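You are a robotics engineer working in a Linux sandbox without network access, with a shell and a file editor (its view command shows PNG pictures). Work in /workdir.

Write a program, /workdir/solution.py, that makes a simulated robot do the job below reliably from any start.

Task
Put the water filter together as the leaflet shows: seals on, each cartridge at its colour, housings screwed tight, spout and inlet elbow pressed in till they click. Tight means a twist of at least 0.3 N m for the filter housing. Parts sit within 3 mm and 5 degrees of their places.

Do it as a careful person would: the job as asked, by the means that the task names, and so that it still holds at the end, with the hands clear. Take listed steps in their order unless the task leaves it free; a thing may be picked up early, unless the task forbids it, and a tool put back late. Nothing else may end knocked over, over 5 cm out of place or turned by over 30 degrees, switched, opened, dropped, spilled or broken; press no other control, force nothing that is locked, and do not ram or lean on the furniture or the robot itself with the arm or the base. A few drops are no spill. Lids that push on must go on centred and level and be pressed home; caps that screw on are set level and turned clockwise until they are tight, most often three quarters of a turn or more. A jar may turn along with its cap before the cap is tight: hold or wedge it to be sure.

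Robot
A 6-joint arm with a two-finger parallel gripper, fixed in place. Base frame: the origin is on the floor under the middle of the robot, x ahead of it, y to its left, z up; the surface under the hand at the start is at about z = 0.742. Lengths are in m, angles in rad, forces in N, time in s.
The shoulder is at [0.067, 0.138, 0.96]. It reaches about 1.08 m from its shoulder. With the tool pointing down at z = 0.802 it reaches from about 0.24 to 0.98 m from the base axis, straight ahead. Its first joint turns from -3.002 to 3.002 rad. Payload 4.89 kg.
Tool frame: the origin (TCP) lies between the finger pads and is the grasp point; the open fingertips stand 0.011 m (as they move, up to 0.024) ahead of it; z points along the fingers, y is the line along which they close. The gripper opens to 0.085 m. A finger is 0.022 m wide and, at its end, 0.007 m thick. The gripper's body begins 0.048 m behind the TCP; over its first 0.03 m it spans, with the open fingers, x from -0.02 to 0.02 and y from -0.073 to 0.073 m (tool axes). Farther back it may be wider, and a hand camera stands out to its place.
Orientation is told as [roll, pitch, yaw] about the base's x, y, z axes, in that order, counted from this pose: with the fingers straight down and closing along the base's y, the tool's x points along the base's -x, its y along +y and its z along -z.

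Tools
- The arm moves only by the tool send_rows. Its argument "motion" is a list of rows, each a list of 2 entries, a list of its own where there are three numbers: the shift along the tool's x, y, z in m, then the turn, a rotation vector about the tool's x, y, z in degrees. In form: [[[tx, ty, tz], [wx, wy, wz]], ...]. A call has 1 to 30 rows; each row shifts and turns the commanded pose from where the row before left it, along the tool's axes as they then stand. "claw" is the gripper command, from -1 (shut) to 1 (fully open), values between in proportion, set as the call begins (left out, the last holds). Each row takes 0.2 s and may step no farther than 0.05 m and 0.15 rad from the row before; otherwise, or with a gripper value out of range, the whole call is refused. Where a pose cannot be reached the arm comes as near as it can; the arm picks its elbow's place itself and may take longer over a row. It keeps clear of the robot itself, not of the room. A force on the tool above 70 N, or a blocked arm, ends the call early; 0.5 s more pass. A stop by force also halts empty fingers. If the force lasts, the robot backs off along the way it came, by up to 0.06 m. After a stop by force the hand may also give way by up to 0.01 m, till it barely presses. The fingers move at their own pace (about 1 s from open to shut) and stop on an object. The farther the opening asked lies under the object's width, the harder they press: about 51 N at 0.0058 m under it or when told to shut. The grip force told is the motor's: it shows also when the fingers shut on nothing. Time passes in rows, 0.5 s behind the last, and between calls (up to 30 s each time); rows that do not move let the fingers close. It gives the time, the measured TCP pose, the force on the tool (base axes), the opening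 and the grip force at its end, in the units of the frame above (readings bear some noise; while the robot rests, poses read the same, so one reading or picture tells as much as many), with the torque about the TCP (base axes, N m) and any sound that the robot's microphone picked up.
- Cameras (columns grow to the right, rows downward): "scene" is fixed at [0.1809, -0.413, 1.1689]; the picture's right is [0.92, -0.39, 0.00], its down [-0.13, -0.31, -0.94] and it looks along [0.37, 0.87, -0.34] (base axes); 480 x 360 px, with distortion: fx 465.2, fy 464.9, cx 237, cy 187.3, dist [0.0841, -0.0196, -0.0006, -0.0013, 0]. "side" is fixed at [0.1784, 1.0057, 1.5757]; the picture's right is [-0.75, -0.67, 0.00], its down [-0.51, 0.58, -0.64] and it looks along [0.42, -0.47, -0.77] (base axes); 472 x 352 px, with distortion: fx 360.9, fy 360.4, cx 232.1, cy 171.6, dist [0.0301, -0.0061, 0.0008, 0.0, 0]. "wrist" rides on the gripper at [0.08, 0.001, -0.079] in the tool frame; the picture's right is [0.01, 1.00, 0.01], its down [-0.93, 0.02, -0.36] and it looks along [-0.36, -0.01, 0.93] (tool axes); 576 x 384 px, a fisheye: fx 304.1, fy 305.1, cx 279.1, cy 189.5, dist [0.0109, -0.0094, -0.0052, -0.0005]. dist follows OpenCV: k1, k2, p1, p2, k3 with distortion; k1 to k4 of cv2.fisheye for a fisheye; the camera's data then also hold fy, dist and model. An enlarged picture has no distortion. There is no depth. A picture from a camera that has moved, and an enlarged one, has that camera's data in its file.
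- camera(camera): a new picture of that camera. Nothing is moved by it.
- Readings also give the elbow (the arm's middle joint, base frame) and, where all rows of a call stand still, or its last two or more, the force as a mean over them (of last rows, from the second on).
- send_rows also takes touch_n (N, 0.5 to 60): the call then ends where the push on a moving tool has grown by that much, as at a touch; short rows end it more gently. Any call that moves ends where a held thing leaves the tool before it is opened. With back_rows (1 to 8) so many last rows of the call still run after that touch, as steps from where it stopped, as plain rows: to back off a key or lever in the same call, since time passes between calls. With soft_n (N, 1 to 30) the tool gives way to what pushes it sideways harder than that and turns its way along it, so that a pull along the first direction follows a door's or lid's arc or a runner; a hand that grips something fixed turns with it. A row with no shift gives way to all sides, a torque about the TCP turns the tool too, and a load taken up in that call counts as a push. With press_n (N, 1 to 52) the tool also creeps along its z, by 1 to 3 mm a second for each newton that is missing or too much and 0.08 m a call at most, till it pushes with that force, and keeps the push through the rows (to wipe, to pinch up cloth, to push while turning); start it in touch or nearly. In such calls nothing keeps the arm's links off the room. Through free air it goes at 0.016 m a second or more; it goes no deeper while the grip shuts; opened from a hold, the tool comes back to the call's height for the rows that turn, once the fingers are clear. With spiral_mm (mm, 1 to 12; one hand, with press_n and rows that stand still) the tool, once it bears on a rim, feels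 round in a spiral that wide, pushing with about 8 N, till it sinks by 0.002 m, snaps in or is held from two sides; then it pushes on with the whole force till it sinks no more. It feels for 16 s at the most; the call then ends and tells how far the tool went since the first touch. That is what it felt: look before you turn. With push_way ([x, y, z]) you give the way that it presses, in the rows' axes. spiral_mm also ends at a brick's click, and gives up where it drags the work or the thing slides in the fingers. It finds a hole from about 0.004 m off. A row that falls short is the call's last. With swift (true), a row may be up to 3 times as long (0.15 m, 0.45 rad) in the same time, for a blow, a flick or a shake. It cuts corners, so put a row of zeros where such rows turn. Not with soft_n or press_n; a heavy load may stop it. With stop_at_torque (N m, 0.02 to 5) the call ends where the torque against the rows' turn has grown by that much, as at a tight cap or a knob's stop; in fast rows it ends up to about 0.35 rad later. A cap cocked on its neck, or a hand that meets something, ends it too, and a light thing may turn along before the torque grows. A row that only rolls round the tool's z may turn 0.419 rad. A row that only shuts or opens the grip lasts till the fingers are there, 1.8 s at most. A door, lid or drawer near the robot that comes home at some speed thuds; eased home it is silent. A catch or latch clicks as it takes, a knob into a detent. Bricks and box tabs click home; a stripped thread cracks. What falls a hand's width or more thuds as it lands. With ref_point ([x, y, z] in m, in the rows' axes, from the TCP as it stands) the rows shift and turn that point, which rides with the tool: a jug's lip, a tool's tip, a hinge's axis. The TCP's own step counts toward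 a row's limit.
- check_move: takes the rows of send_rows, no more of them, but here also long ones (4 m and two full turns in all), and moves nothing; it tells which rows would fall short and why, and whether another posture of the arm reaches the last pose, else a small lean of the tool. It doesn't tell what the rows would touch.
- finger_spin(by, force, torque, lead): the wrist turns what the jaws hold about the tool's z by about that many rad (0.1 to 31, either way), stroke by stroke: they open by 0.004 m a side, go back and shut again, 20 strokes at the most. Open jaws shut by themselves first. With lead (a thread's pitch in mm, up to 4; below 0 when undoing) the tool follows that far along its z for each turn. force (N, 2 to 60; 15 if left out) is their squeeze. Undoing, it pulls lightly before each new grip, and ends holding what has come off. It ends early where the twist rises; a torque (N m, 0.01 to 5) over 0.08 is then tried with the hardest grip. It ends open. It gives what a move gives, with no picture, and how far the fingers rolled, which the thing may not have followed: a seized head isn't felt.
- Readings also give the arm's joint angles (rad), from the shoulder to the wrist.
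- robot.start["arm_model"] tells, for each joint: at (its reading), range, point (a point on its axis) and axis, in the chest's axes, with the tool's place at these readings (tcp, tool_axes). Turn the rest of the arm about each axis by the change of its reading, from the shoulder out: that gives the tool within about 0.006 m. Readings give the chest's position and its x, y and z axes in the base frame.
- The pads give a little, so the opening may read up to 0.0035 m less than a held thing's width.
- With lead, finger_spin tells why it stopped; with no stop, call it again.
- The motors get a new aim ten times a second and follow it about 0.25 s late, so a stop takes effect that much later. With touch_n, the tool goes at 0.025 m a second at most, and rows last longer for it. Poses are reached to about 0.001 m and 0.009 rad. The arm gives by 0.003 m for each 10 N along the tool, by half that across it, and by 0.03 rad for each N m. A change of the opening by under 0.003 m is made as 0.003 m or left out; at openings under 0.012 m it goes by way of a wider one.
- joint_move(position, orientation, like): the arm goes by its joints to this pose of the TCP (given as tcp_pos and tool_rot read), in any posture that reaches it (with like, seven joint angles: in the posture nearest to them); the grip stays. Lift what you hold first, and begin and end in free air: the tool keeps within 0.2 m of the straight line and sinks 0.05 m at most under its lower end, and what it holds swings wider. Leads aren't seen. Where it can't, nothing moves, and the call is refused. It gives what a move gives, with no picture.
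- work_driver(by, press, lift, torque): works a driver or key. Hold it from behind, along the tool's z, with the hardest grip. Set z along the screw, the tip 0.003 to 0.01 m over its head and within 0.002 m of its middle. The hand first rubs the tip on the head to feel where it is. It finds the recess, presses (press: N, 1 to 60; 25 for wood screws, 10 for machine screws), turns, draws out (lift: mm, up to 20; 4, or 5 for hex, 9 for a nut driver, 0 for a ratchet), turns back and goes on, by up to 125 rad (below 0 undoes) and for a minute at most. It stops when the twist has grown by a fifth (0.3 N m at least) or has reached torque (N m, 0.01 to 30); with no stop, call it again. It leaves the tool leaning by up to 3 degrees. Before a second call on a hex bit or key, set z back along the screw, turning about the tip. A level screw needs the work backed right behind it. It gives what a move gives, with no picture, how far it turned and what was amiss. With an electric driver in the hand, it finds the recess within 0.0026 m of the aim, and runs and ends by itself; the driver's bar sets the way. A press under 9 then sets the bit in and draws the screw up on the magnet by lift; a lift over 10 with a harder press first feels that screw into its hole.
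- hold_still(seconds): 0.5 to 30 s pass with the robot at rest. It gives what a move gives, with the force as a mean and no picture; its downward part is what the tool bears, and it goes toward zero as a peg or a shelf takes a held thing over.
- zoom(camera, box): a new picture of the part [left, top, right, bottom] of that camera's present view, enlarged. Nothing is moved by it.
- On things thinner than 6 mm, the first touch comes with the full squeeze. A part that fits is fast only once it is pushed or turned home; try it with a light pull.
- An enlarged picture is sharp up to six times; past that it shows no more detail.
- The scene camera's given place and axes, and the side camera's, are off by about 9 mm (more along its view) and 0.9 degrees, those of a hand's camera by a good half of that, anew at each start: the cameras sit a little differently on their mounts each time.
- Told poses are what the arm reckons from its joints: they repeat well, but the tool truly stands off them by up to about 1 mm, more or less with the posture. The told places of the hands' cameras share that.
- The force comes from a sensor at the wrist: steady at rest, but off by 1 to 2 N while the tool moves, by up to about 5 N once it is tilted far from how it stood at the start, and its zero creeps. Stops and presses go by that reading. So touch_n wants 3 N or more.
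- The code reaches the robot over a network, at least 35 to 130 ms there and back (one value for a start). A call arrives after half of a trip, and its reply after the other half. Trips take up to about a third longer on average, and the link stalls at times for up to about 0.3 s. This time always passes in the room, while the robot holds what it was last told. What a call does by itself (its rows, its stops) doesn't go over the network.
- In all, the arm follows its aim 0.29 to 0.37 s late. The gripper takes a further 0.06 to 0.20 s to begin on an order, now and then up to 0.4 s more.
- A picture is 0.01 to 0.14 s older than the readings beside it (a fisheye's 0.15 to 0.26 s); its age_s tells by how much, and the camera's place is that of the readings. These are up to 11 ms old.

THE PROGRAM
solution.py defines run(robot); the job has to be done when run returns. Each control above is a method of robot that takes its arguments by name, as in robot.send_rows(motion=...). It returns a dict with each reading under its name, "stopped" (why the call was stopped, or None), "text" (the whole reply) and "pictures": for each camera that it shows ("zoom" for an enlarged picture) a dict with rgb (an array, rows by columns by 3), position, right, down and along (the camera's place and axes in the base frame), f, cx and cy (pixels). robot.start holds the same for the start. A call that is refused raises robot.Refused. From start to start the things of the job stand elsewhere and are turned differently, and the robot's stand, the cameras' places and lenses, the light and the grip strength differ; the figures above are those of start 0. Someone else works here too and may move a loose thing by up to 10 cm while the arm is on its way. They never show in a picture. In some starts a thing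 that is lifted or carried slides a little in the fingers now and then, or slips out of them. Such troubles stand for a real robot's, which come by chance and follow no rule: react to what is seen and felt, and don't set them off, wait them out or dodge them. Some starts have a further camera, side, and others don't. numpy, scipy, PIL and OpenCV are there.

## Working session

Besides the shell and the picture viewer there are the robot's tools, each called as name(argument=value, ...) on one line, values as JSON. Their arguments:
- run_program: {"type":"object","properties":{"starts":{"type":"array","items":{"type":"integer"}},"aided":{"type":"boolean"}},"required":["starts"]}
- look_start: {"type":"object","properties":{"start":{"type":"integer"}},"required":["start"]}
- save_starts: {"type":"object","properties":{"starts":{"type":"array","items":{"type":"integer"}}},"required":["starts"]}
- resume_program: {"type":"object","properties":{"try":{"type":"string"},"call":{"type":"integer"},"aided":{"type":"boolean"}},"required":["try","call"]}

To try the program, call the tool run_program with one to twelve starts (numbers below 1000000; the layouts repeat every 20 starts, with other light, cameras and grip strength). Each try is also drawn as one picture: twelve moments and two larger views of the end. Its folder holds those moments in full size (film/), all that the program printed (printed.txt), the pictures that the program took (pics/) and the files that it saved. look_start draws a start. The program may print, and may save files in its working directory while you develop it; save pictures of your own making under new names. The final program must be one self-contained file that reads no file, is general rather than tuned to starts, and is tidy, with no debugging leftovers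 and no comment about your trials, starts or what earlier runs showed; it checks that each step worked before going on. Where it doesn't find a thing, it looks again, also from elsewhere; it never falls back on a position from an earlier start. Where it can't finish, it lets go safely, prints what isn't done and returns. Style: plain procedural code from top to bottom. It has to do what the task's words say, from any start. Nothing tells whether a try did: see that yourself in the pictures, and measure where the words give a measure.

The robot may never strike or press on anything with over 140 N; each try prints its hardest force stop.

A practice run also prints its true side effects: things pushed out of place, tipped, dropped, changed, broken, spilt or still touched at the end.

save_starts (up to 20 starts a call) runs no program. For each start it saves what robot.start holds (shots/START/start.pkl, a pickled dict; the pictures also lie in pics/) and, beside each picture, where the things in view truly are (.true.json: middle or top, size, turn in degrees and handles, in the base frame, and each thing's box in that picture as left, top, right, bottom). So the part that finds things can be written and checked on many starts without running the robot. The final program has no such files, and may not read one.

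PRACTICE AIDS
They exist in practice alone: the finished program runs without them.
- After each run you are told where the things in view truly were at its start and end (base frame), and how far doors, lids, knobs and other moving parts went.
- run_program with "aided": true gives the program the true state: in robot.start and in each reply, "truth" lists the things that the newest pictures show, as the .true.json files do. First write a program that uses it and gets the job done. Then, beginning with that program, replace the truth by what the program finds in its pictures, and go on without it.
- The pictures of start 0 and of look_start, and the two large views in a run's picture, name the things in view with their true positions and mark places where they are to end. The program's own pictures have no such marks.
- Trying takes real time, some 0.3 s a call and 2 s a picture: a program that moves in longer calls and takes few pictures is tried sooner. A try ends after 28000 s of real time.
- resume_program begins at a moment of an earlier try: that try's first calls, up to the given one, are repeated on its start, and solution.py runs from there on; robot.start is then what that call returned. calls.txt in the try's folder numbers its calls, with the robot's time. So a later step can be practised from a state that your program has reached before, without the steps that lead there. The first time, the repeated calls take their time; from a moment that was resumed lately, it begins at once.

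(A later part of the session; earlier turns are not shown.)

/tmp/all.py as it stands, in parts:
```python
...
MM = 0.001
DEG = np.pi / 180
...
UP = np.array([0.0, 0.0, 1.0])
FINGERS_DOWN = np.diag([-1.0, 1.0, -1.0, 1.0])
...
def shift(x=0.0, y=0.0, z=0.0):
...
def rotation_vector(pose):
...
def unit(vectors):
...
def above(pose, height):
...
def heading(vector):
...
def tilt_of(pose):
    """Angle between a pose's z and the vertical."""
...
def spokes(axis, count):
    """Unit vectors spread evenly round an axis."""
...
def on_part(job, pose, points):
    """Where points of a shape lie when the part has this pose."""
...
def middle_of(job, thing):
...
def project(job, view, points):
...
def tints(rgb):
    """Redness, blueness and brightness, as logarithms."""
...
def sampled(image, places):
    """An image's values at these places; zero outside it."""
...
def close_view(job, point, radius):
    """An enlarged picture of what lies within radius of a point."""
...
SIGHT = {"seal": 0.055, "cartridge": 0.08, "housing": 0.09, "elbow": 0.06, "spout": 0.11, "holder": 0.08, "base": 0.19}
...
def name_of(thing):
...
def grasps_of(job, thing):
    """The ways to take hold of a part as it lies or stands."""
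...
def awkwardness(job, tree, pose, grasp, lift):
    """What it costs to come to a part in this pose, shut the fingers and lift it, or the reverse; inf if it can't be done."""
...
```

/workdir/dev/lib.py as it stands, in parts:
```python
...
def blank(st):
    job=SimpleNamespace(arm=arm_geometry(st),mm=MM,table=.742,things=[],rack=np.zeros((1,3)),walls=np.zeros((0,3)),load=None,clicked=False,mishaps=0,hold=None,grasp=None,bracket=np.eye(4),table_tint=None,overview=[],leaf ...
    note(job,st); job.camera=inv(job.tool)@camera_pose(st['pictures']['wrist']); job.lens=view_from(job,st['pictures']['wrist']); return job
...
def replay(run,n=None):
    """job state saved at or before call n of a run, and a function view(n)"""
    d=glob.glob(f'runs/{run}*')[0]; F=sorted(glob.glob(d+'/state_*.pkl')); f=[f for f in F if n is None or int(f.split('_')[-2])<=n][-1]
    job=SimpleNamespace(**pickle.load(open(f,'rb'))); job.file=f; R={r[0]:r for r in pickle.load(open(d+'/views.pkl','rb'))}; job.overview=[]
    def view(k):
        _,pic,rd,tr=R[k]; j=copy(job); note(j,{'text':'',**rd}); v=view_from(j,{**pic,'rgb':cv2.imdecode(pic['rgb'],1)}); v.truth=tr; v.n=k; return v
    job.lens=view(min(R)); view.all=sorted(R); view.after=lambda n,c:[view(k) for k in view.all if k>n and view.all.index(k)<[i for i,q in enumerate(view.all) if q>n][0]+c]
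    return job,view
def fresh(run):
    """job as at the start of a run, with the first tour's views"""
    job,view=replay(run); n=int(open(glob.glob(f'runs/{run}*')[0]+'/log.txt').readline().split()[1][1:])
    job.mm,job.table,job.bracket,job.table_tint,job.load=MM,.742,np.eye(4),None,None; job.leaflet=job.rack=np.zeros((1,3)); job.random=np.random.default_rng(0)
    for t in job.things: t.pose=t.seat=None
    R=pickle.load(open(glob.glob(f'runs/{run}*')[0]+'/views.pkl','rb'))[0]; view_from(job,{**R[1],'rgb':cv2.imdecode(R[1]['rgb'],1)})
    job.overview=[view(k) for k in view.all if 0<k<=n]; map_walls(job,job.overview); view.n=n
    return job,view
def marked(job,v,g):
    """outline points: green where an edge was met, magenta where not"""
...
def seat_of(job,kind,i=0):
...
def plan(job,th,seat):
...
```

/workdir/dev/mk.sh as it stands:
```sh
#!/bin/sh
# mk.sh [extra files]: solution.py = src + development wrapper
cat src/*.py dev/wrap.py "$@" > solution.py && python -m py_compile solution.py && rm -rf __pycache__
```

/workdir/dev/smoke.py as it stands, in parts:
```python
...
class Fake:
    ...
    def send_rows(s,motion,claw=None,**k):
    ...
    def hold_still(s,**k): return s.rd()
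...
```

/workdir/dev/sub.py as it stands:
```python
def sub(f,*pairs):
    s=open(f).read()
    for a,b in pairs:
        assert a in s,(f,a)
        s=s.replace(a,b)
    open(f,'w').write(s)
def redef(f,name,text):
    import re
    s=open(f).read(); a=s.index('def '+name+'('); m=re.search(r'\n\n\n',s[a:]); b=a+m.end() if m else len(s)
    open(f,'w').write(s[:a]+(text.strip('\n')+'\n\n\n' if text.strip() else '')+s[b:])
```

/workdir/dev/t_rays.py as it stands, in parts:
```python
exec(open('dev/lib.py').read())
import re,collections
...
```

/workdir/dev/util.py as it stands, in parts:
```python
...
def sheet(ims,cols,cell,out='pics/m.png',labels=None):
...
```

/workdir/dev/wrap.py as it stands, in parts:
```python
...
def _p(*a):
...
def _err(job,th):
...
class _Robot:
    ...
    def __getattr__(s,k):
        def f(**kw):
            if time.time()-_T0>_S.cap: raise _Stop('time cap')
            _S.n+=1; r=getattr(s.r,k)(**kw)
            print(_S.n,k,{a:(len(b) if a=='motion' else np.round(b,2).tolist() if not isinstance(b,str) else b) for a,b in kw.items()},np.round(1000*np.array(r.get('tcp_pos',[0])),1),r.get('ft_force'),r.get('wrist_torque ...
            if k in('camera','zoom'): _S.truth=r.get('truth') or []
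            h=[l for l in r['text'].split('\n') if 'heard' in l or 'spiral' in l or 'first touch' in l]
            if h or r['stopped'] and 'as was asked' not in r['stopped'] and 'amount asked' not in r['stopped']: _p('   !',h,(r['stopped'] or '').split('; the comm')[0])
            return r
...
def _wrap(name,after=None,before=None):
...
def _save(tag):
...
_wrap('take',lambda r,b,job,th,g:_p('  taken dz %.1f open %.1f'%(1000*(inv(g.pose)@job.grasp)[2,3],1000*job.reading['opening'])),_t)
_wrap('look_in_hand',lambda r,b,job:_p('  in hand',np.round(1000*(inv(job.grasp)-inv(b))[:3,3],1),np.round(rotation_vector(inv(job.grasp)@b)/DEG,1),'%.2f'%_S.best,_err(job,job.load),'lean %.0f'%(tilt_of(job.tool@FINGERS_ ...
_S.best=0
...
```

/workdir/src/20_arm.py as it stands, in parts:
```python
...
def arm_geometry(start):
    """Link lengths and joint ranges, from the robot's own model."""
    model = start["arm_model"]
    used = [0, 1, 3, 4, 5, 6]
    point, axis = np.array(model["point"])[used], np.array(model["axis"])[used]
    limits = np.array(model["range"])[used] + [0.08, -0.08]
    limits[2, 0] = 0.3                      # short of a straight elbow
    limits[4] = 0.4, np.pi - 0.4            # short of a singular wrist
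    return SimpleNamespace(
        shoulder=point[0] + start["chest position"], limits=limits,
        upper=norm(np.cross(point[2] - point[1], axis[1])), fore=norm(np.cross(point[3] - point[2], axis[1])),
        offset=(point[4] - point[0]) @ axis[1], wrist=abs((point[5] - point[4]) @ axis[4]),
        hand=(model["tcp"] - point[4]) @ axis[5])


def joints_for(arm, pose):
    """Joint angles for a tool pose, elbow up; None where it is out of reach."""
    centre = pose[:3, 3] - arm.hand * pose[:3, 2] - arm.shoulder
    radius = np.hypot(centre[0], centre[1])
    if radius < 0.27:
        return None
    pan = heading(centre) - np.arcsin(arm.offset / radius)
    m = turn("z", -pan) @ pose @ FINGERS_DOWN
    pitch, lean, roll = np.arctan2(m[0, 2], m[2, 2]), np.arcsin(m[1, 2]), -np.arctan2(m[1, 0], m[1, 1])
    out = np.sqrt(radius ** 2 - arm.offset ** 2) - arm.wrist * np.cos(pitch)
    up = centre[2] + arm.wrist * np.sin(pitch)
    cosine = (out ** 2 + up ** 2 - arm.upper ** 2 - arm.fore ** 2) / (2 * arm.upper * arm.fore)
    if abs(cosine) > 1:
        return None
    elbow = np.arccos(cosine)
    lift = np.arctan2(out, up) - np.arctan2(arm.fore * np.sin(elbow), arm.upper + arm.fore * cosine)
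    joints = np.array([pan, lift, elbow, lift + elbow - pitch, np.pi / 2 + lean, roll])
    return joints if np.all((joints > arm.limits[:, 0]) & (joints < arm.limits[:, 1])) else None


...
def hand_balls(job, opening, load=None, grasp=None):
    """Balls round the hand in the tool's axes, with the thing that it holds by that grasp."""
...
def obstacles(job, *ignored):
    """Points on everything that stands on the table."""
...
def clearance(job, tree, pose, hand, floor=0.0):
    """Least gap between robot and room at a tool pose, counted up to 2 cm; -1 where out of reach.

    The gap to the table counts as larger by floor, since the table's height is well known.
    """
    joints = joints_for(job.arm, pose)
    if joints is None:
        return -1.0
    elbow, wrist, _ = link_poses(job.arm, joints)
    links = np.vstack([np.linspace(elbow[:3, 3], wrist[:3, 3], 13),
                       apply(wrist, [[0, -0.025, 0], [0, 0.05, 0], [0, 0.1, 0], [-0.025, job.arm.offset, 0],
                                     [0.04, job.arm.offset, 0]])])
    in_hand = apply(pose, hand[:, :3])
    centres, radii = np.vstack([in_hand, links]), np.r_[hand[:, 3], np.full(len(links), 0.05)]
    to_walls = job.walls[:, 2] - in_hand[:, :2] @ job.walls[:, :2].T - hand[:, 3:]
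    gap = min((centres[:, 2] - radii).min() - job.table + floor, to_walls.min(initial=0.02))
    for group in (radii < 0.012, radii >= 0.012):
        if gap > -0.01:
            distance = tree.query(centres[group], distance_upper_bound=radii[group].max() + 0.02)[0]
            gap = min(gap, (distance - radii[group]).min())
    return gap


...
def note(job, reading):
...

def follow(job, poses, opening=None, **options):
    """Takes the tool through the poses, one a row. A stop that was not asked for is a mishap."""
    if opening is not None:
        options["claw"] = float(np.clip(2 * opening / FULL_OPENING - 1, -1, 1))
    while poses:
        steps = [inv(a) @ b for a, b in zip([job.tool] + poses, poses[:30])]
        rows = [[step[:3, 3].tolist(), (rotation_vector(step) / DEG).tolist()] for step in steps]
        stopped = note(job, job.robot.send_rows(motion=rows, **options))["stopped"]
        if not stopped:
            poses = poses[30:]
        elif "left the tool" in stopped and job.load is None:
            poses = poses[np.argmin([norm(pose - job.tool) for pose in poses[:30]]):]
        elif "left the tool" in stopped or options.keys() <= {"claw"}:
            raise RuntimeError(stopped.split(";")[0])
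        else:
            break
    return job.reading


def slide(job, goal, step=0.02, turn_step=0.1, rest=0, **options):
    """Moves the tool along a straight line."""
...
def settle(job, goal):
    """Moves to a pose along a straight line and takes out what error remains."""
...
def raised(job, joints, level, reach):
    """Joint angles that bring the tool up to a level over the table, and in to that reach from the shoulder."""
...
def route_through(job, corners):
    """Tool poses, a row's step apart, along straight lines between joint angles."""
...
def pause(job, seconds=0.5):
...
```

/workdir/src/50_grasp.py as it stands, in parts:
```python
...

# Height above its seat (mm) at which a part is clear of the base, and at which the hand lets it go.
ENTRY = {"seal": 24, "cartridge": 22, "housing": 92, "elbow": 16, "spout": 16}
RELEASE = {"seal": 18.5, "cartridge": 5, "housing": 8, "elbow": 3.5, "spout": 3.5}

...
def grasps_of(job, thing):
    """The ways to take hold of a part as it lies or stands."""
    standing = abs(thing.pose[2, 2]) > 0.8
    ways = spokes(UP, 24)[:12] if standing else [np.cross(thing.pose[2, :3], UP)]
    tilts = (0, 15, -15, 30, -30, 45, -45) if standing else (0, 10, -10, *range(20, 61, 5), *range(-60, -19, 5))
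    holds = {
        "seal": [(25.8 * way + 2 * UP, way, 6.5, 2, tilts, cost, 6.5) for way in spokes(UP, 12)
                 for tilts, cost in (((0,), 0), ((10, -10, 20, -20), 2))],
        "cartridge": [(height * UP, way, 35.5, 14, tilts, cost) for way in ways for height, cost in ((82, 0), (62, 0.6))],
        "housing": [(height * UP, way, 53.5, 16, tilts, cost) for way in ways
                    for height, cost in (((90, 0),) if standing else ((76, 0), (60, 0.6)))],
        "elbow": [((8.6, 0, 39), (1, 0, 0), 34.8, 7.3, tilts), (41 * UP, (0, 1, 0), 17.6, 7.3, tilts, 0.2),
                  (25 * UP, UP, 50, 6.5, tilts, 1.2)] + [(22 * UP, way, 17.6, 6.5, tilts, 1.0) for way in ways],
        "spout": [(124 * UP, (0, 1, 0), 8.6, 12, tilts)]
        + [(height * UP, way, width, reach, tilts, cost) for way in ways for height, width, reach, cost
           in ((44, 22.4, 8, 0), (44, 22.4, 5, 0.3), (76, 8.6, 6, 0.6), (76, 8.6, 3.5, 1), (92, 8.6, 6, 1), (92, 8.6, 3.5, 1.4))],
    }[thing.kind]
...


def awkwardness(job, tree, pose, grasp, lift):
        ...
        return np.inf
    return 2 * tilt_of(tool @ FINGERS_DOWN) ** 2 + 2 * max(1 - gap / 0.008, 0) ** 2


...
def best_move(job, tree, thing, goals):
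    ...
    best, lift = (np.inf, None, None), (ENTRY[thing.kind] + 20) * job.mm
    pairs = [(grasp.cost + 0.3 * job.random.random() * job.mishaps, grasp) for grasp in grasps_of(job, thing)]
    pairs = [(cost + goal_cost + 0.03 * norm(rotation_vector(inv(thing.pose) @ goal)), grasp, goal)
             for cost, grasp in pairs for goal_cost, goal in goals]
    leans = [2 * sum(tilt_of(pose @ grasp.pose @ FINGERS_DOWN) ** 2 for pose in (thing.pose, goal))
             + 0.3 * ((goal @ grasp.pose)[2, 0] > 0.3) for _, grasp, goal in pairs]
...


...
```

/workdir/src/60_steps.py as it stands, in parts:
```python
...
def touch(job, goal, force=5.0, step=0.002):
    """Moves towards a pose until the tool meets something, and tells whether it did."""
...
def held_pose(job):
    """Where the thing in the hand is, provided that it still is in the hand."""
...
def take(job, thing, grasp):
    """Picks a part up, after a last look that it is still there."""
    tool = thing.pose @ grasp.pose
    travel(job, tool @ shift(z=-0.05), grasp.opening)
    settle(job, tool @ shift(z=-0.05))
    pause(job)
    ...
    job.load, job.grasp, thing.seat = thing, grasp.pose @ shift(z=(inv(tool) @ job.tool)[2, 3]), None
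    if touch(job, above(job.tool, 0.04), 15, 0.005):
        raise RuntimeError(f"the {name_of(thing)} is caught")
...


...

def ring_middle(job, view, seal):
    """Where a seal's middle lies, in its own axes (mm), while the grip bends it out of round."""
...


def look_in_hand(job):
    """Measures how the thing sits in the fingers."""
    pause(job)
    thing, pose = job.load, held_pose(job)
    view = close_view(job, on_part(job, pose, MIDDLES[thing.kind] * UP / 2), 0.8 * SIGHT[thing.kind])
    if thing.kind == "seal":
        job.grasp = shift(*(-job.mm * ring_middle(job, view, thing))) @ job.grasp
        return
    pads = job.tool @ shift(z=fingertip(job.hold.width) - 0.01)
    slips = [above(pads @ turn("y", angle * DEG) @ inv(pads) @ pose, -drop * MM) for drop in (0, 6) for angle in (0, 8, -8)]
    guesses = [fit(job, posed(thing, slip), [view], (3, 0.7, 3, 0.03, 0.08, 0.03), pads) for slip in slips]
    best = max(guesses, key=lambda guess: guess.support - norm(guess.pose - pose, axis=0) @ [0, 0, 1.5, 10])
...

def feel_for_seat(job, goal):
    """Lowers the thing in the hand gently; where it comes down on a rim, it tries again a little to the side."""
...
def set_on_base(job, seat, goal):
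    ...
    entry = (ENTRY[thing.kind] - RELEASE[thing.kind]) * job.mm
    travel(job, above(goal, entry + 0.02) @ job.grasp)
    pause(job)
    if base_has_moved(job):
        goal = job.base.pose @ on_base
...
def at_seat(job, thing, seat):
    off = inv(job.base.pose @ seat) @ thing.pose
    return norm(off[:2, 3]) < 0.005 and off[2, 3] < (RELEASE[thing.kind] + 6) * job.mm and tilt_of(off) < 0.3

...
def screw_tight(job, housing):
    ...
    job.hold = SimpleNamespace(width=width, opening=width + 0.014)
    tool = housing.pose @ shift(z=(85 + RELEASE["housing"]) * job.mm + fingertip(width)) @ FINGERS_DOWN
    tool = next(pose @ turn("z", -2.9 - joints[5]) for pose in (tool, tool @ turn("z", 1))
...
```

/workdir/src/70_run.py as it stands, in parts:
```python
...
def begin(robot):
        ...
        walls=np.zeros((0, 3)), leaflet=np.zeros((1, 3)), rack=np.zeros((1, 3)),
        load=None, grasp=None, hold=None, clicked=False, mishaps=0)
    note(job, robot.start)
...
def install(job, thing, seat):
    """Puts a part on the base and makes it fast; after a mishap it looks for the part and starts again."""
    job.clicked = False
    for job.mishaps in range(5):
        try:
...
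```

```bash
cd /workdir; python - <<'E'
exec(open('dev/sub.py').read())
f='src/20_arm.py'
sub(f,("""    limits[2, 0] = 0.3                      # short of a straight elbow
    limits[4] = 0.4, np.pi - 0.4            # short of a singular wrist
""","""    limits[2] = 0.3, 2.76                   # short of a straight elbow, and of a folded one
    limits[4] = 0.4, 2.5                    # short of a singular wrist, and of the hand meeting the forearm
"""),("if radius < 0.27:","if radius < 0.22:"),
("""    gap = min((centres[:, 2] - radii).min() - job.table + floor, to_walls.min(initial=0.02))
""","""    pan, lift = joints[:2]
    to_stand = min(pan + 1.85 + 0.5 * max(lift - 0.45, 0), max(0.45 - pan, lift + 0.22),
                   (pose[:2, 3] - job.arm.shoulder[:2]) @ [np.cos(pan), np.sin(pan)] - 0.18)
    gap = min((centres[:, 2] - radii).min() - job.table + floor, to_walls.min(initial=0.02), to_stand)
"""),
('''"""Least gap between robot and room at a tool pose,''','''"""Least gap between the arm and the room or its own stand at a tool pose,'''),
("""        steps = [inv(a) @ b for a, b in zip([job.tool] + poses, poses[:30])]
        rows = [[step[:3, 3].tolist(), (rotation_vector(step) / DEG).tolist()] for step in steps]
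        stopped = note(job, job.robot.send_rows(motion=rows, **options))["stopped"]
""","""        reply = note(job, job.robot.send_rows(motion=rows_through(job, poses[:30]), **options))
        stopped = reply["stopped"] = reply["stopped"] or reply.get("out of reach, approached as far as the arm can")
"""),
("def follow(","""def rows_through(job, poses):
    steps = [inv(a) @ b for a, b in zip([job.tool] + poses, poses)]
    return [[step[:3, 3].tolist(), (rotation_vector(step) / DEG).tolist()] for step in steps]


def follow("""))
redef(f,'travel','''
def in_reach(job, route):
    rows = rows_through(job, route[::-(len(route) // 30 + 1)][::-1])
    return "fall short" not in job.robot.check_move(motion=rows)["text"]


def travel(job, goal, opening=None):
    """Moves through free air by the joints, arching as high and as far in as the things and the walls demand."""
    last = joints_for(job.arm, goal)
    if last is None:
        raise RuntimeError("a pose is out of reach")
    tree = obstacles(job)
    hand = hand_balls(job, max(opening or 0, job.reading["opening"]), job.load, job.grasp)
    at_ends = min([gap for pose in (job.tool, goal) if (gap := clearance(job, tree, pose, hand)) > -1] + [0.015])
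    arches = [(level, np.inf) for level in (0.0, 0.15, 0.21, 0.27, 0.33, 0.4)] + [(0.33, 0.55), (0.33, 0.38)]
    arches = arches[2 * (norm(goal[:2, 3] - job.tool[:2, 3]) > 0.15):]
    ahead = np.r_[np.clip((job.joints[0] + last[0]) / 2, -1.4, 0.2), 0, 1.8, 1.8, np.pi / 2, (job.joints[5] + last[5]) / 2]
    widest, best = min(at_ends, 0) - 0.004, None
    for level, reach in arches + [(0.21, None), (0.33, None)]:
        first, second = (raised(job, joints, level, np.inf) for joints in (job.joints, last))
        inner = [raised(job, joints, 0, reach) for joints in (first, second)] if reach else [ahead]
        route = route_through(job, [job.joints, first, *inner, second, last]) + [goal]
        narrowest = min(gap for pose in route if (gap := clearance(job, tree, pose, hand)) > -1)
        if narrowest > widest and in_reach(job, route):
            widest, best = narrowest, route
        if widest >= at_ends - 0.001:
            break
    if best is None:
        raise RuntimeError("there is no free way for the arm")
    follow(job, best, opening)
''')
f='src/60_steps.py'
redef(f,'look_in_hand','')
redef(f,'ring_middle','''
def ring_middle(job):
    """Where the middle of the seal in the hand lies, in its own axes (mm), while the grip bends it out of round."""
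    pause(job)
    view = close_view(job, held_pose(job)[:3, 3], 0.8 * SIGHT["seal"])
    ways, radii = spokes(UP, 48), np.arange(14, 38, 0.5)
    places = project(job, view, on_part(job, held_pose(job), radii[:, None, None] * ways + UP))
    red = ndimage.gaussian_filter1d(sampled(tints(view.rgb)[..., 0] > 0.55, places), 5, axis=0, mode="constant")
    x, y, _ = ways.T
    terms, bulge, shape = np.c_[x, y, x * x - y * y, 2 * x * y], radii[red.argmax(0)] - 25.5, np.zeros(4)
    for tolerance in (8, 4, 2, 1):
        weighted = terms.T * (red.max(0) > 0.4) / (1 + ((bulge - terms @ shape) / tolerance) ** 2)
        shape = np.linalg.solve(weighted @ terms + np.eye(4), weighted @ bulge)
    return shape[:2]
''')
redef(f,'feel_for_seat','''
def wrench(reading):
    return np.array([reading["ft_force"], reading["wrist_torque"]])


def feel_for_seat(job, goal):
    """Lowers the thing in the hand until it has entered its seat.

    Where it bears on a rim instead, the torque at the wrist tells on which side, and the hand moves over a little.
    """
    kind, tool = job.load.kind, goal @ job.grasp
    rim, entered = ((level[kind] - RELEASE[kind]) * job.mm for level in (ENTRY, ENTERED))
    step = {"cartridge": 2, "housing": 5}.get(kind, -1.3) * MM      # a bore moves towards where it bears, a stem away
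    for _ in range(16):
        settle(job, above(tool, (job.tool - tool)[2, 3]))
        free, force = wrench(pause(job)), np.zeros(3)
        touch(job, tool, 3.5, 0.0012)
        while (job.tool - tool)[2, 3] > entered and force[2] < (7 if kind == "housing" else 12):
            force, torque = wrench(slide(job, above(job.tool, -0.001), rest=3)) - free
        if held_pose(job)[2, 3] - (tool @ inv(job.grasp))[2, 3] < entered + 0.002:
            return
        line = job.tool[:3, 3] + np.cross(force, torque) / (force @ force) - above(goal, rim)[:3, 3]
        side = unit(line[:2] - force[:2] * line[2] / force[2])
        tool = shift(*(step * side), max((job.tool - tool)[2, 3] - rim, 0)) @ tool
        slide(job, above(job.tool, 0.009))
    raise RuntimeError(f"the {name_of(job.load)} does not find its seat")
''')
sub(f,("""    look_in_hand(job)
    settle(job, above(goal, entry + 0.005) @ job.grasp)
    if thing.kind == "seal":
        touch(job, goal @ job.grasp, 3.5)
    elif thing.kind == "housing" and touch(job, above(goal, 0.014) @ job.grasp, 5, 0.005):
        raise RuntimeError("the housing does not go over its cartridge")
    else:
""","""    if thing.kind == "seal":
        job.grasp = shift(*(-job.mm * ring_middle(job))) @ job.grasp
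        settle(job, above(goal, entry + 0.005) @ job.grasp)
        touch(job, goal @ job.grasp, 3.5)
    else:
"""),("off[2, 3] < (RELEASE[thing.kind] + 6) * job.mm","off[2, 3] < ENTERED[thing.kind] * job.mm"),
("(85 + RELEASE[\"housing\"]) * job.mm","93 * job.mm"),
("""        if held_pose(job)[2, 3] - (tool @ inv(job.grasp))[2, 3] < entered + 0.002:""","""        if (job.tool - tool)[2, 3] < entered + 0.002:"""))
sub('src/50_grasp.py',('''# Height above its seat (mm) at which a part is clear of the base, and at which the hand lets it go.''','''# Heights above its seat (mm): at which a part is clear of the base, is guided by it, and is let go.'''),
('''RELEASE = {"seal": 18.5, "cartridge": 5, "housing": 8, "elbow": 3.5, "spout": 3.5}''','''ENTERED = {"seal": 24, "cartridge": 15, "housing": 28, "elbow": 8, "spout": 8}
RELEASE = {"seal": 18.5, "cartridge": 5, "housing": 6, "elbow": 5, "spout": 5}'''))
f='dev/wrap.py'
s=open(f).read(); a=s.index("_wrap('look_in_hand'"); b=s.index('\n',a)
open(f,'w').write(s[:a]+"""_wrap('ring_middle',lambda r,b,job:_p('  ring',np.round(r,1),_err(job,job.load)))
_wrap('feel_for_seat',before=lambda job,goal:(_save('hand'),held_pose(job),_p('  in hand',_err(job,job.load),'lean %.0f'%(tilt_of(job.tool@FINGERS_DOWN)/DEG))))
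def _side(r,b,v):
    L=sys._getframe(2)
    if L.f_code.co_name=='feel_for_seat':
        L=L.f_locals; _p('   bears',np.round(1000*(L['job'].tool-L['goal']@L['job'].grasp)[:3,3]+UP*RELEASE[L['kind']],1),np.round(L['force'],1),'at',np.round(1000*v,1))
_wrap('unit',_side)"""+s[b:])
sub(f,("            if h or r['stopped']","            h+=[l[:150] for l in r['text'].split('\\n') if 'out of reach' in l or 'fall short' in l]\n            if h or r['stopped']"),("r['stopped']","r.get('stopped')"))
E
cat > /tmp/a.py <<'E'
exec(open('dev/lib.py').read())
ims=[];L=[]
for run,n,kind,ks in (('024_start132',567,'elbow',None),('024_start132',593,'elbow',None),('024_start126',300,'housing',None)):
    job,view=replay(run,n); i=view.all.index(n)
    for k in view.all[i-3:i]+view.all[i+1:i+2]:
        v=view(k); th=[t for t in job.things if t.kind==kind][0]; ims.append(marked(job,v,th)); L.append('%s %d'%(run[-3:],k))
sheet(ims,4,400,labels=L)
E
python /tmp/a.py
```

```text
(no output)
```

View /workdir/pics/m.png

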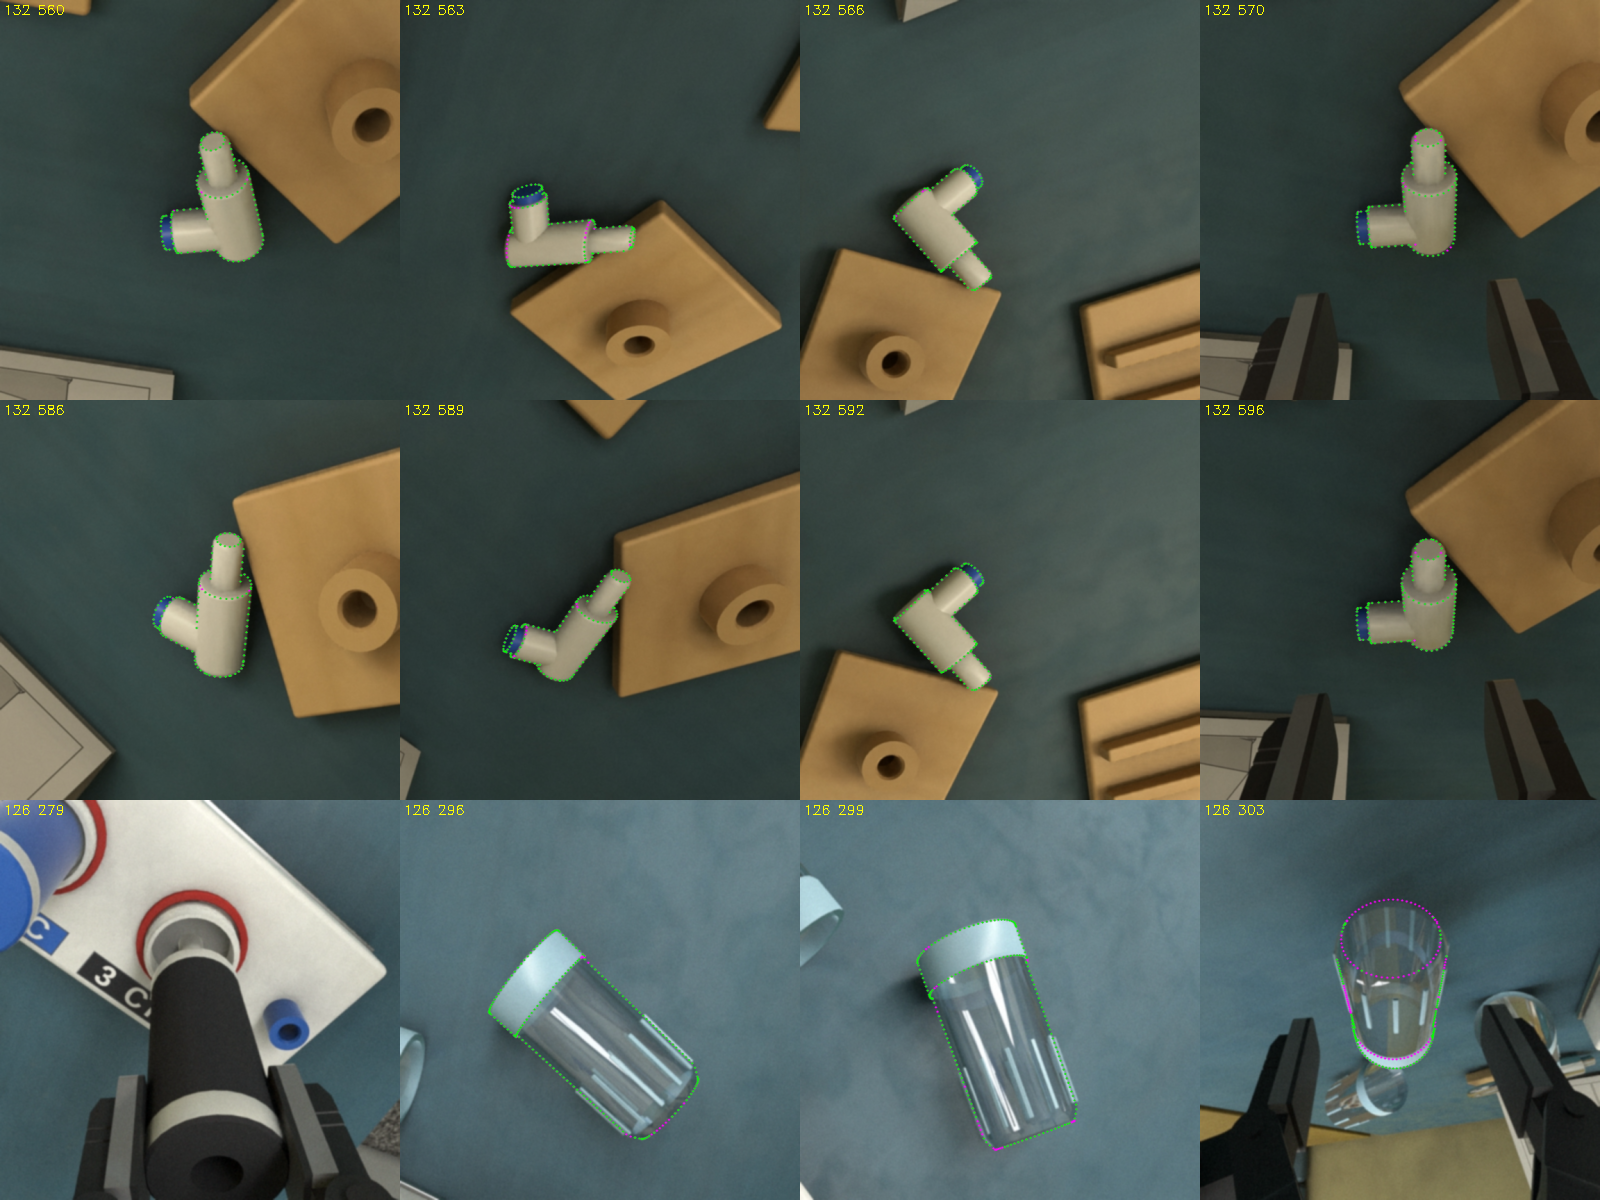

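```bash
cd /workdir; cat > /tmp/a.py <<'E'
exec(open('dev/lib.py').read())
job,view=replay('024_start132',567); print(job.file)
v=view(566); print([(t['name'],t['centre'],t.get('size'),t.get('yaw')) for t in v.truth if 'holder' in t['name']],job.mm)
for t in job.things:
    if t.kind=='holder' and t.pose is not None: print(np.round(middle_of(job,t),4),heading(t.pose[:3,0])/DEG,t.support)
th=[t for t in job.things if t.kind=='elbow'][0]; tree=obstacles(job,th)
R=sorted([(round(awkwardness(job,tree,th.pose,g,.04)+g.cost,1),round(g.width*1e3),round(g.opening*1e3),round(tilt_of(th.pose@g.pose@FINGERS_DOWN)/DEG)) for g in grasps_of(job,th)]); print([tuple(map(float,r)) for r in R[:20]])
ims=[]
for k in (560,563,566):
    for t in job.things:
        if t.kind=='holder' and t.pose is not None and norm(t.pose[:2,3]-th.pose[:2,3])<.1: ims.append(marked(job,view(k),t))
sheet(ims,3,500)
E
python /tmp/a.py
```

```text
runs/024_start132/state_0567_take.pkl
[('elbow holder', [0.723, 0.504, 0.759], [0.07, 0.078, 0.03], -109.0), ('seal holder', [0.737, 0.304, 0.752], [0.231, 0.073, 0.016], -74.0)] 0.0009224785198459743
[0.7222 0.5035 0.7578] -108.64378700770327 0.7411533420707732
[0.7855 0.1231 0.7578] 108.41826140441246 0.7542533081285444
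[(2.4, 32.0, 39.0, 22.0), (2.4, 32.0, 39.0, 22.0), (2.4, 32.0, 39.0, 26.0), (2.4, 32.0, 39.0, 26.0), (2.4, 32.0, 39.0, 31.0), (2.4, 32.0, 39.0, 31.0), (2.5, 32.0, 39.0, 13.0), (2.5, 32.0, 39.0, 13.0), (2.7, 32.0, 44.0, 31.0), (2.7, 32.0, 44.0, 31.0), (2.8, 32.0, 39.0, 36.0), (2.8, 32.0, 39.0, 36.0), (2.8, 32.0, 44.0, 26.0), (2.8, 32.0, 44.0, 26.0), (2.9, 32.0, 44.0, 22.0), (2.9, 32.0, 44.0, 22.0), (2.9, 32.0, 44.0, 36.0), (2.9, 32.0, 44.0, 36.0), (3.1, 32.0, 39.0, 9.0), (3.1, 32.0, 39.0, 9.0)]
```

View /workdir/pics/m.png

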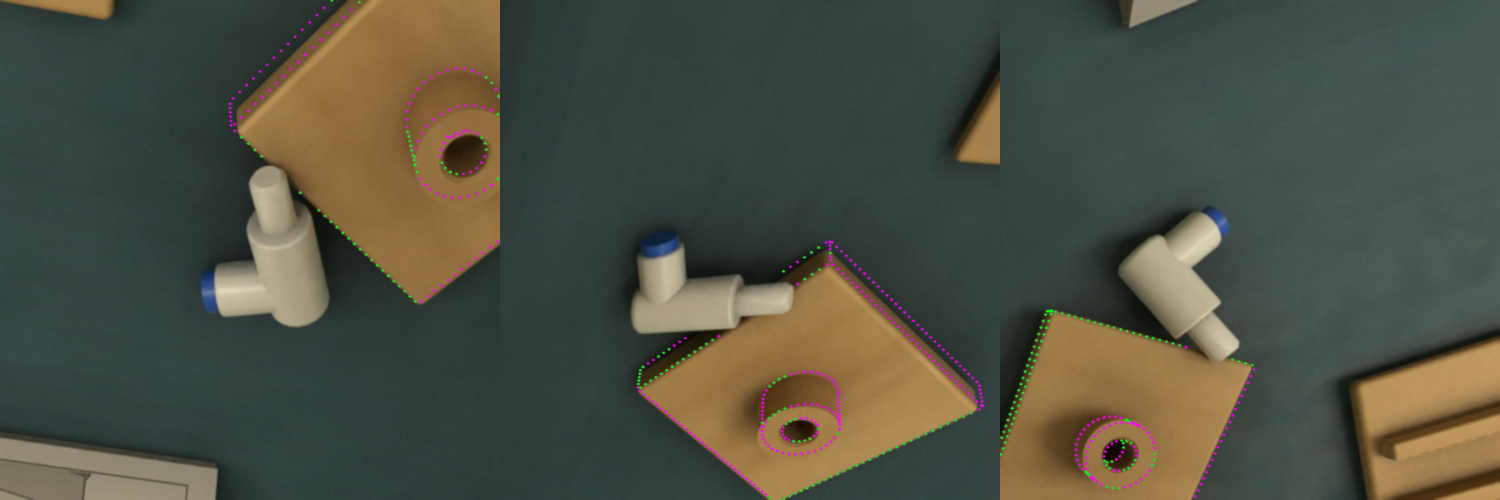

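```bash
cd /workdir; grep -n "mishaps" src/*.py | cut -c1-150; python - <<'E'
exec(open('dev/sub.py').read())
sub('src/50_grasp.py',("""        "elbow": [((8.6, 0, 39), (1, 0, 0), 34.8, 7.3, tilts), (41 * UP, (0, 1, 0), 17.6, 7.3, tilts, 0.2),
                  (25 * UP, UP, 50, 6.5, tilts, 1.2)] +""","""        "elbow": [((8.6, 0, 39), (1, 0, 0), 34.8, 7.3, tilts), ((8.6, 0, 45), (1, 0, 0), 34.8, 7.3, tilts, 0.5),
                  (41 * UP, (0, 1, 0), 17.6, 7.3, tilts, 0.2), ((22, 0, 40), UP, 14.8, 6, tilts, 1.2),
                  (25 * UP, UP, 50, 6.5, tilts, 1.2)] +"""),
("""    return 2 * tilt_of(tool @ FINGERS_DOWN) ** 2 + 2 * max(1 - gap / 0.008, 0) ** 2
""","""    repeats = sum(norm((tool - tried)[:3, 3]) < 0.012 and abs(tool[:3, 1] @ tried[:3, 1]) > 0.9 for tried in job.tried)
    return 2 * tilt_of(tool @ FINGERS_DOWN) ** 2 + np.interp(gap / MM, (-2, 0, 2, 4, 8), (6, 3.5, 1.2, 0.5, 0)) + 0.8 * repeats
"""),
("""    pairs = [(grasp.cost + 0.3 * job.random.random() * job.mishaps, grasp) for grasp in grasps_of(job, thing)]
    pairs = [(cost + goal_cost + 0.03 * norm(rotation_vector(inv(thing.pose) @ goal)), grasp, goal)
             for cost, grasp in pairs for goal_cost, goal in goals]
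""","""    pairs = [(grasp.cost + goal_cost + 0.03 * norm(rotation_vector(inv(thing.pose) @ goal)), grasp, goal)
             for grasp in grasps_of(job, thing) for goal_cost, goal in goals]
"""))
sub('src/60_steps.py',("""    tool = thing.pose @ grasp.pose
    travel(""","""    tool = thing.pose @ grasp.pose
    job.tried.append(tool)
    travel("""),("""    if touch(job, above(job.tool, 0.04), 15, 0.005):""","""    slide(job, above(job.tool, 0.005))
    if touch(job, above(job.tool, 0.035), 15, 0.005):"""),
("""    travel(job, above(goal, entry + 0.02) @ job.grasp)
    pause(job)
""","""    job.tried.append(goal @ job.grasp)
    travel(job, above(goal, entry + 0.02) @ job.grasp)
    pause(job)
"""))
sub('src/70_run.py',("clicked=False, mishaps=0)","clicked=False, tried=[])"),("""    job.clicked = False
    for job.mishaps in range(5):""","""    job.clicked, job.tried = False, []
    for _ in range(5):"""))
sub('dev/lib.py',("mishaps=0,","tried=[],"),("job.file=f;","job.file=f; job.tried=getattr(job,'tried',[]); job.arm.limits[2]=.3,2.76; job.arm.limits[4]=.4,2.5;"))
E
cat > dev/t_plan.py <<'E'
exec(open('dev/lib.py').read())
import re
for d in sorted(glob.glob('runs/'+sys.argv[1])):
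    out=[]
    for l in open(d+'/log.txt'):
        n=int(l.split()[1][1:])
        if '==' in l: name=l[l.index('==')+3:l.index(' real')]; first=True
        if (' take ' in l or 'aside' in l) and first and (len(sys.argv)<3 or name.split()[-1] in sys.argv[2]):
            first=False; job,view=replay(d[5:],n); C=[t for t in job.things if name_of(t)==name and t.seat is None]; th=C[0]
            i=sum(t.kind==th.kind and t.seat is not None for t in job.things); job.tried=[]
            out.append(th.kind[:2]+' '+plan(job,th,seat_of(job,th.kind,i)))
    print(d[-3:],' | '.join(o if 'aside' in o or o[:2] in('el','sp') else o[:o.index('(')] for o in out),flush=True)
E
python dev/t_plan.py '024_*'
```

```text
src/50_grasp.py:109:    pairs = [(grasp.cost + 0.3 * job.random.random() * job.mishaps, grasp) for grasp in grasps_of(job, thing)]
src/70_run.py:12:        load=None, grasp=None, hold=None, clicked=False, mishaps=0)
src/70_run.py:46:    for job.mishaps in range(5):
126 se 1.6 | se 1.7 | se 1.5 | ca 0.0 | ca 0.0 | ca 0.0 | ho 3.6 | ho 2.7 | ho 3.4 | el 4.9(w33 h41 lean 35>55) 4s
127 se 1.7 | se 1.7 | se 1.8 | ca 0.3 | ca 0.0 | ca 0.0 | ho 2.7
128 se 3.1 | se 3.0 | se 3.0 | ca 0.0 | ca 0.0 | ca 0.0 | ho 3.0 | ho 2.5 | ho 2.8 | el 5.1(w33 h35 lean 35>55) 4s | sp 2.7(w21 h41 lean 45>48) 1s
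129 se 4.3 | se 4.6 | se 3.9 | ca 0.0 | ca 0.3 | ca 0.0 | ho 2.6 | ho 2.6 | ho 2.5 | el inf aside 2.1(w53 h27 lean 20>15) then 2.6(w37 h39 lean 45>45) 30s
130 se 2.2 | se 2.1 | se 2.0 | ca 0.0 | ca 0.0 | ca 0.0 | ho 2.4 | ho 4.0 | ho 2.5 | el 3.3(w32 h35 lean 40>50) 1s | sp 2.7(w21 h40 lean 45>48) 1s
131 se 1.8 | se 2.0 | se 1.9 | ca 0.0 | ca 0.0 | ca 0.0 | ho 2.5 | ho 2.6 | ho 0.0 | el 3.0(w34 h37 lean 45>45) 1s | sp 3.4(w22 h41 lean 30>56) 1s
132 se 1.9 | se 1.7 | se 1.9 | ca 0.0 | ca 0.0 | ca 0.0 | ho 2.8 | ho 3.5 | ho 2.6 | el inf aside 3.3(w32 h42 lean 22>33) then 2.6(w32 h35 lean 45>45) 32s
133 se 3.8 | se 3.2 | se 3.4 | ca 0.0 | ca 0.0 | ca 0.0 | ho 2.5 | ho 2.4 | ho 2.6 | el 3.7(w35 h37 lean 21>70) 1s | sp 4.0(w23 h43 lean 30>63) 2s
134 se 3.7 | se 3.3 | se 3.1 | ca 0.0 | ca 0.0 | ca 0.0 | ho 2.6 | ho 2.6 | ho 2.5 | el 2.5(w34 h38 lean 31>36) 2s | sp 2.6(w22 h41 lean 45>45) 1s
135 se 1.9 | se 2.2 | se 1.9 | ca 0.0 | ca 0.0 | ca 0.0 | ho 2.5 | ho 2.5 | ho 2.5 | el 3.9(w35 h37 lean 30>60) 2s
```

```bash
cd /workdir; cat > dev/x_slip.py <<'E'
_S.limit=4; _R=np.random.default_rng()
def _inject(job,seat,goal):
    if job.load.kind=='seal' or _R.random()<.35 or len(job.tried)>2: return
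    tool=goal@job.grasp; h=unit(np.cross(tool[:3,1],UP)); e=h*_R.uniform(2,8)*_R.choice((-1,1))-UP*_R.uniform(0,7)
    job.grasp=inv(shift(*(-e*MM))@goal)@tool; _p('  INJECT',np.round(e,1))
_wrap('set_on_base',before=_inject)
E
grep -n "check_move" dev/smoke.py | head -3; cat dev/smoke.py | head -40; bash dev/mk.sh dev/x_slip.py; python dev/smoke.py | tail -5
```

```text
"""Runs the handling code of solution.py against a kinematic dummy, to catch typos."""
import os,glob,pickle,sys,builtins,dis,types
src=open('solution.py').read(); run=glob.glob('/workdir/runs/023_start122')[0]; os.makedirs('/tmp/smoke',exist_ok=True); os.chdir('/tmp/smoke'); R_=run
code=compile(src,'solution.py','exec'); exec(code)
def names(c):
    for i in dis.get_instructions(c):
        if i.opname in('LOAD_GLOBAL','LOAD_NAME') and i.argval not in globals() and not hasattr(builtins,i.argval): print('UNDEFINED',i.argval,c.co_name)
    for k in c.co_consts:
        if isinstance(k,types.CodeType): names(k)
names(code)
if len(sys.argv)>1: sys.exit()
V=pickle.load(open(R_+'/views.pkl','rb')); P={k:{**v[1],'rgb':cv2.imdecode(v[1]['rgb'],1)} for k,v in (('wrist',V[0]),('zoom',V[-1]))}
st=pickle.load(open('/workdir/shots/0/start.pkl','rb'))
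class Fake:
    class Refused(Exception): pass
    start={**st,'text':''}; op=.085
    def rd(s,stopped=None,text='',tq=0):
        e=Rotation.from_matrix((s.T@FINGERS_DOWN)[:3,:3]).as_euler('xyz'); j=joints_for(job.arm,s.T); j=job.joints if j is None else j; C=s.T@job.camera
        return {'stopped':stopped,'text':text,'clock':0,'tcp_pos':s.T[:3,3],'tool_rot':e,'joint angles':np.insert(j,2,0),'opening':s.op,'ft_force':[0,0,0],'wrist_torque':[0,0,tq],'pictures':{k:{**p,'right':C[:3,0],'down':C[:3,1],'along':C[:3,2],'position':C[:3,3]} for k,p in P.items()}}
    def send_rows(s,motion,claw=None,**k):
        assert 0<len(motion)<=30
        for t,w in motion:
            assert norm(t)<=.05 and (norm(w)*DEG<=.15 or norm(w[:2])<.5 and norm(w)*DEG<=.419),(t,w)
            s.T=s.T@shift(*t)@twist(np.array(w)*DEG)
        if claw is not None: s.op=max((claw+1)/2*.085,job.hold.width if job.hold else 0)
        by=[f.name for f in traceback.extract_stack()]
        stop='touch_n' in k and ('push_home' in by or 'feel_for_seat' in by) or 'stop_at_torque' in k and np.random.rand()<.4
        if stop and 'stop_at_torque' in k: s.T=s.T@turn('z',-2)
        return s.rd('as was asked' if stop else None,'heard: snap'*(k.get('press_n',0)>30),np.random.rand()*.7)
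    def hold_still(s,**k): return s.rd()
    camera=zoom=hold_still
fake=Fake(); job=begin(_Robot(fake)); vars(job).update(pickle.load(open(sorted(glob.glob(R_+'/state_*install.pkl'))[0],'rb'))); fake.T=job.tool
def fit(job,thing,*a,**k):
    r=copy(thing); r.support=.95; r.shown=100
    if thing.seat is not None and thing.kind=='seal': r.pose=job.base.pose@thing.seat
    _S.last=r; return r
study_base=lambda job:COLOURS; survey=lambda job:None; begin=lambda robot:job
_run(job.robot); print(_S.n,'calls'); os.system('grep MISHAP log.txt')Traceback (most recent call last):
  File "/workdir/dev/smoke.py", line 38, in <module>
    _run(job.robot); print(_S.n,'calls'); os.system('grep MISHAP log.txt')
    ~~~~^^^^^^^^^^^
  File "solution.py", line 1859, in run
  File "solution.py", line 1942, in install
  File "solution.py", line 1897, in g
  File "solution.py", line 1834, in install
  File "solution.py", line 1615, in bring
  File "solution.py", line 1229, in locate
  File "solution.py", line 1897, in g
  File "solution.py", line 1204, in measure
  File "solution.py", line 1195, in look_at
  File "solution.py", line 560, in go_and_look
  File "solution.py", line 411, in travel
  File "solution.py", line 391, in in_reach
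  File "solution.py", line 1885, in f
AttributeError: 'Fake' object has no attribute 'check_move'
```

```bash
cd /workdir; python - <<'E'
exec(open('dev/sub.py').read())
if 'check_move' not in open('dev/smoke.py').read():
    sub('dev/smoke.py',("    def hold_still(s,**k)","    def check_move(s,motion):\n        assert 0<len(motion)<=30\n        L,A=(sum(norm(r[i]) for r in motion) for i in(0,1)); assert L<4 and A<720,(L,A)\n        return {'text':'every row is in reach','stopped':None}\n    def hold_still(s,**k)"))
E
bash dev/mk.sh dev/x_slip.py; python dev/smoke.py | tail -5
```

```text
The water filter is assembled.
763 calls
```

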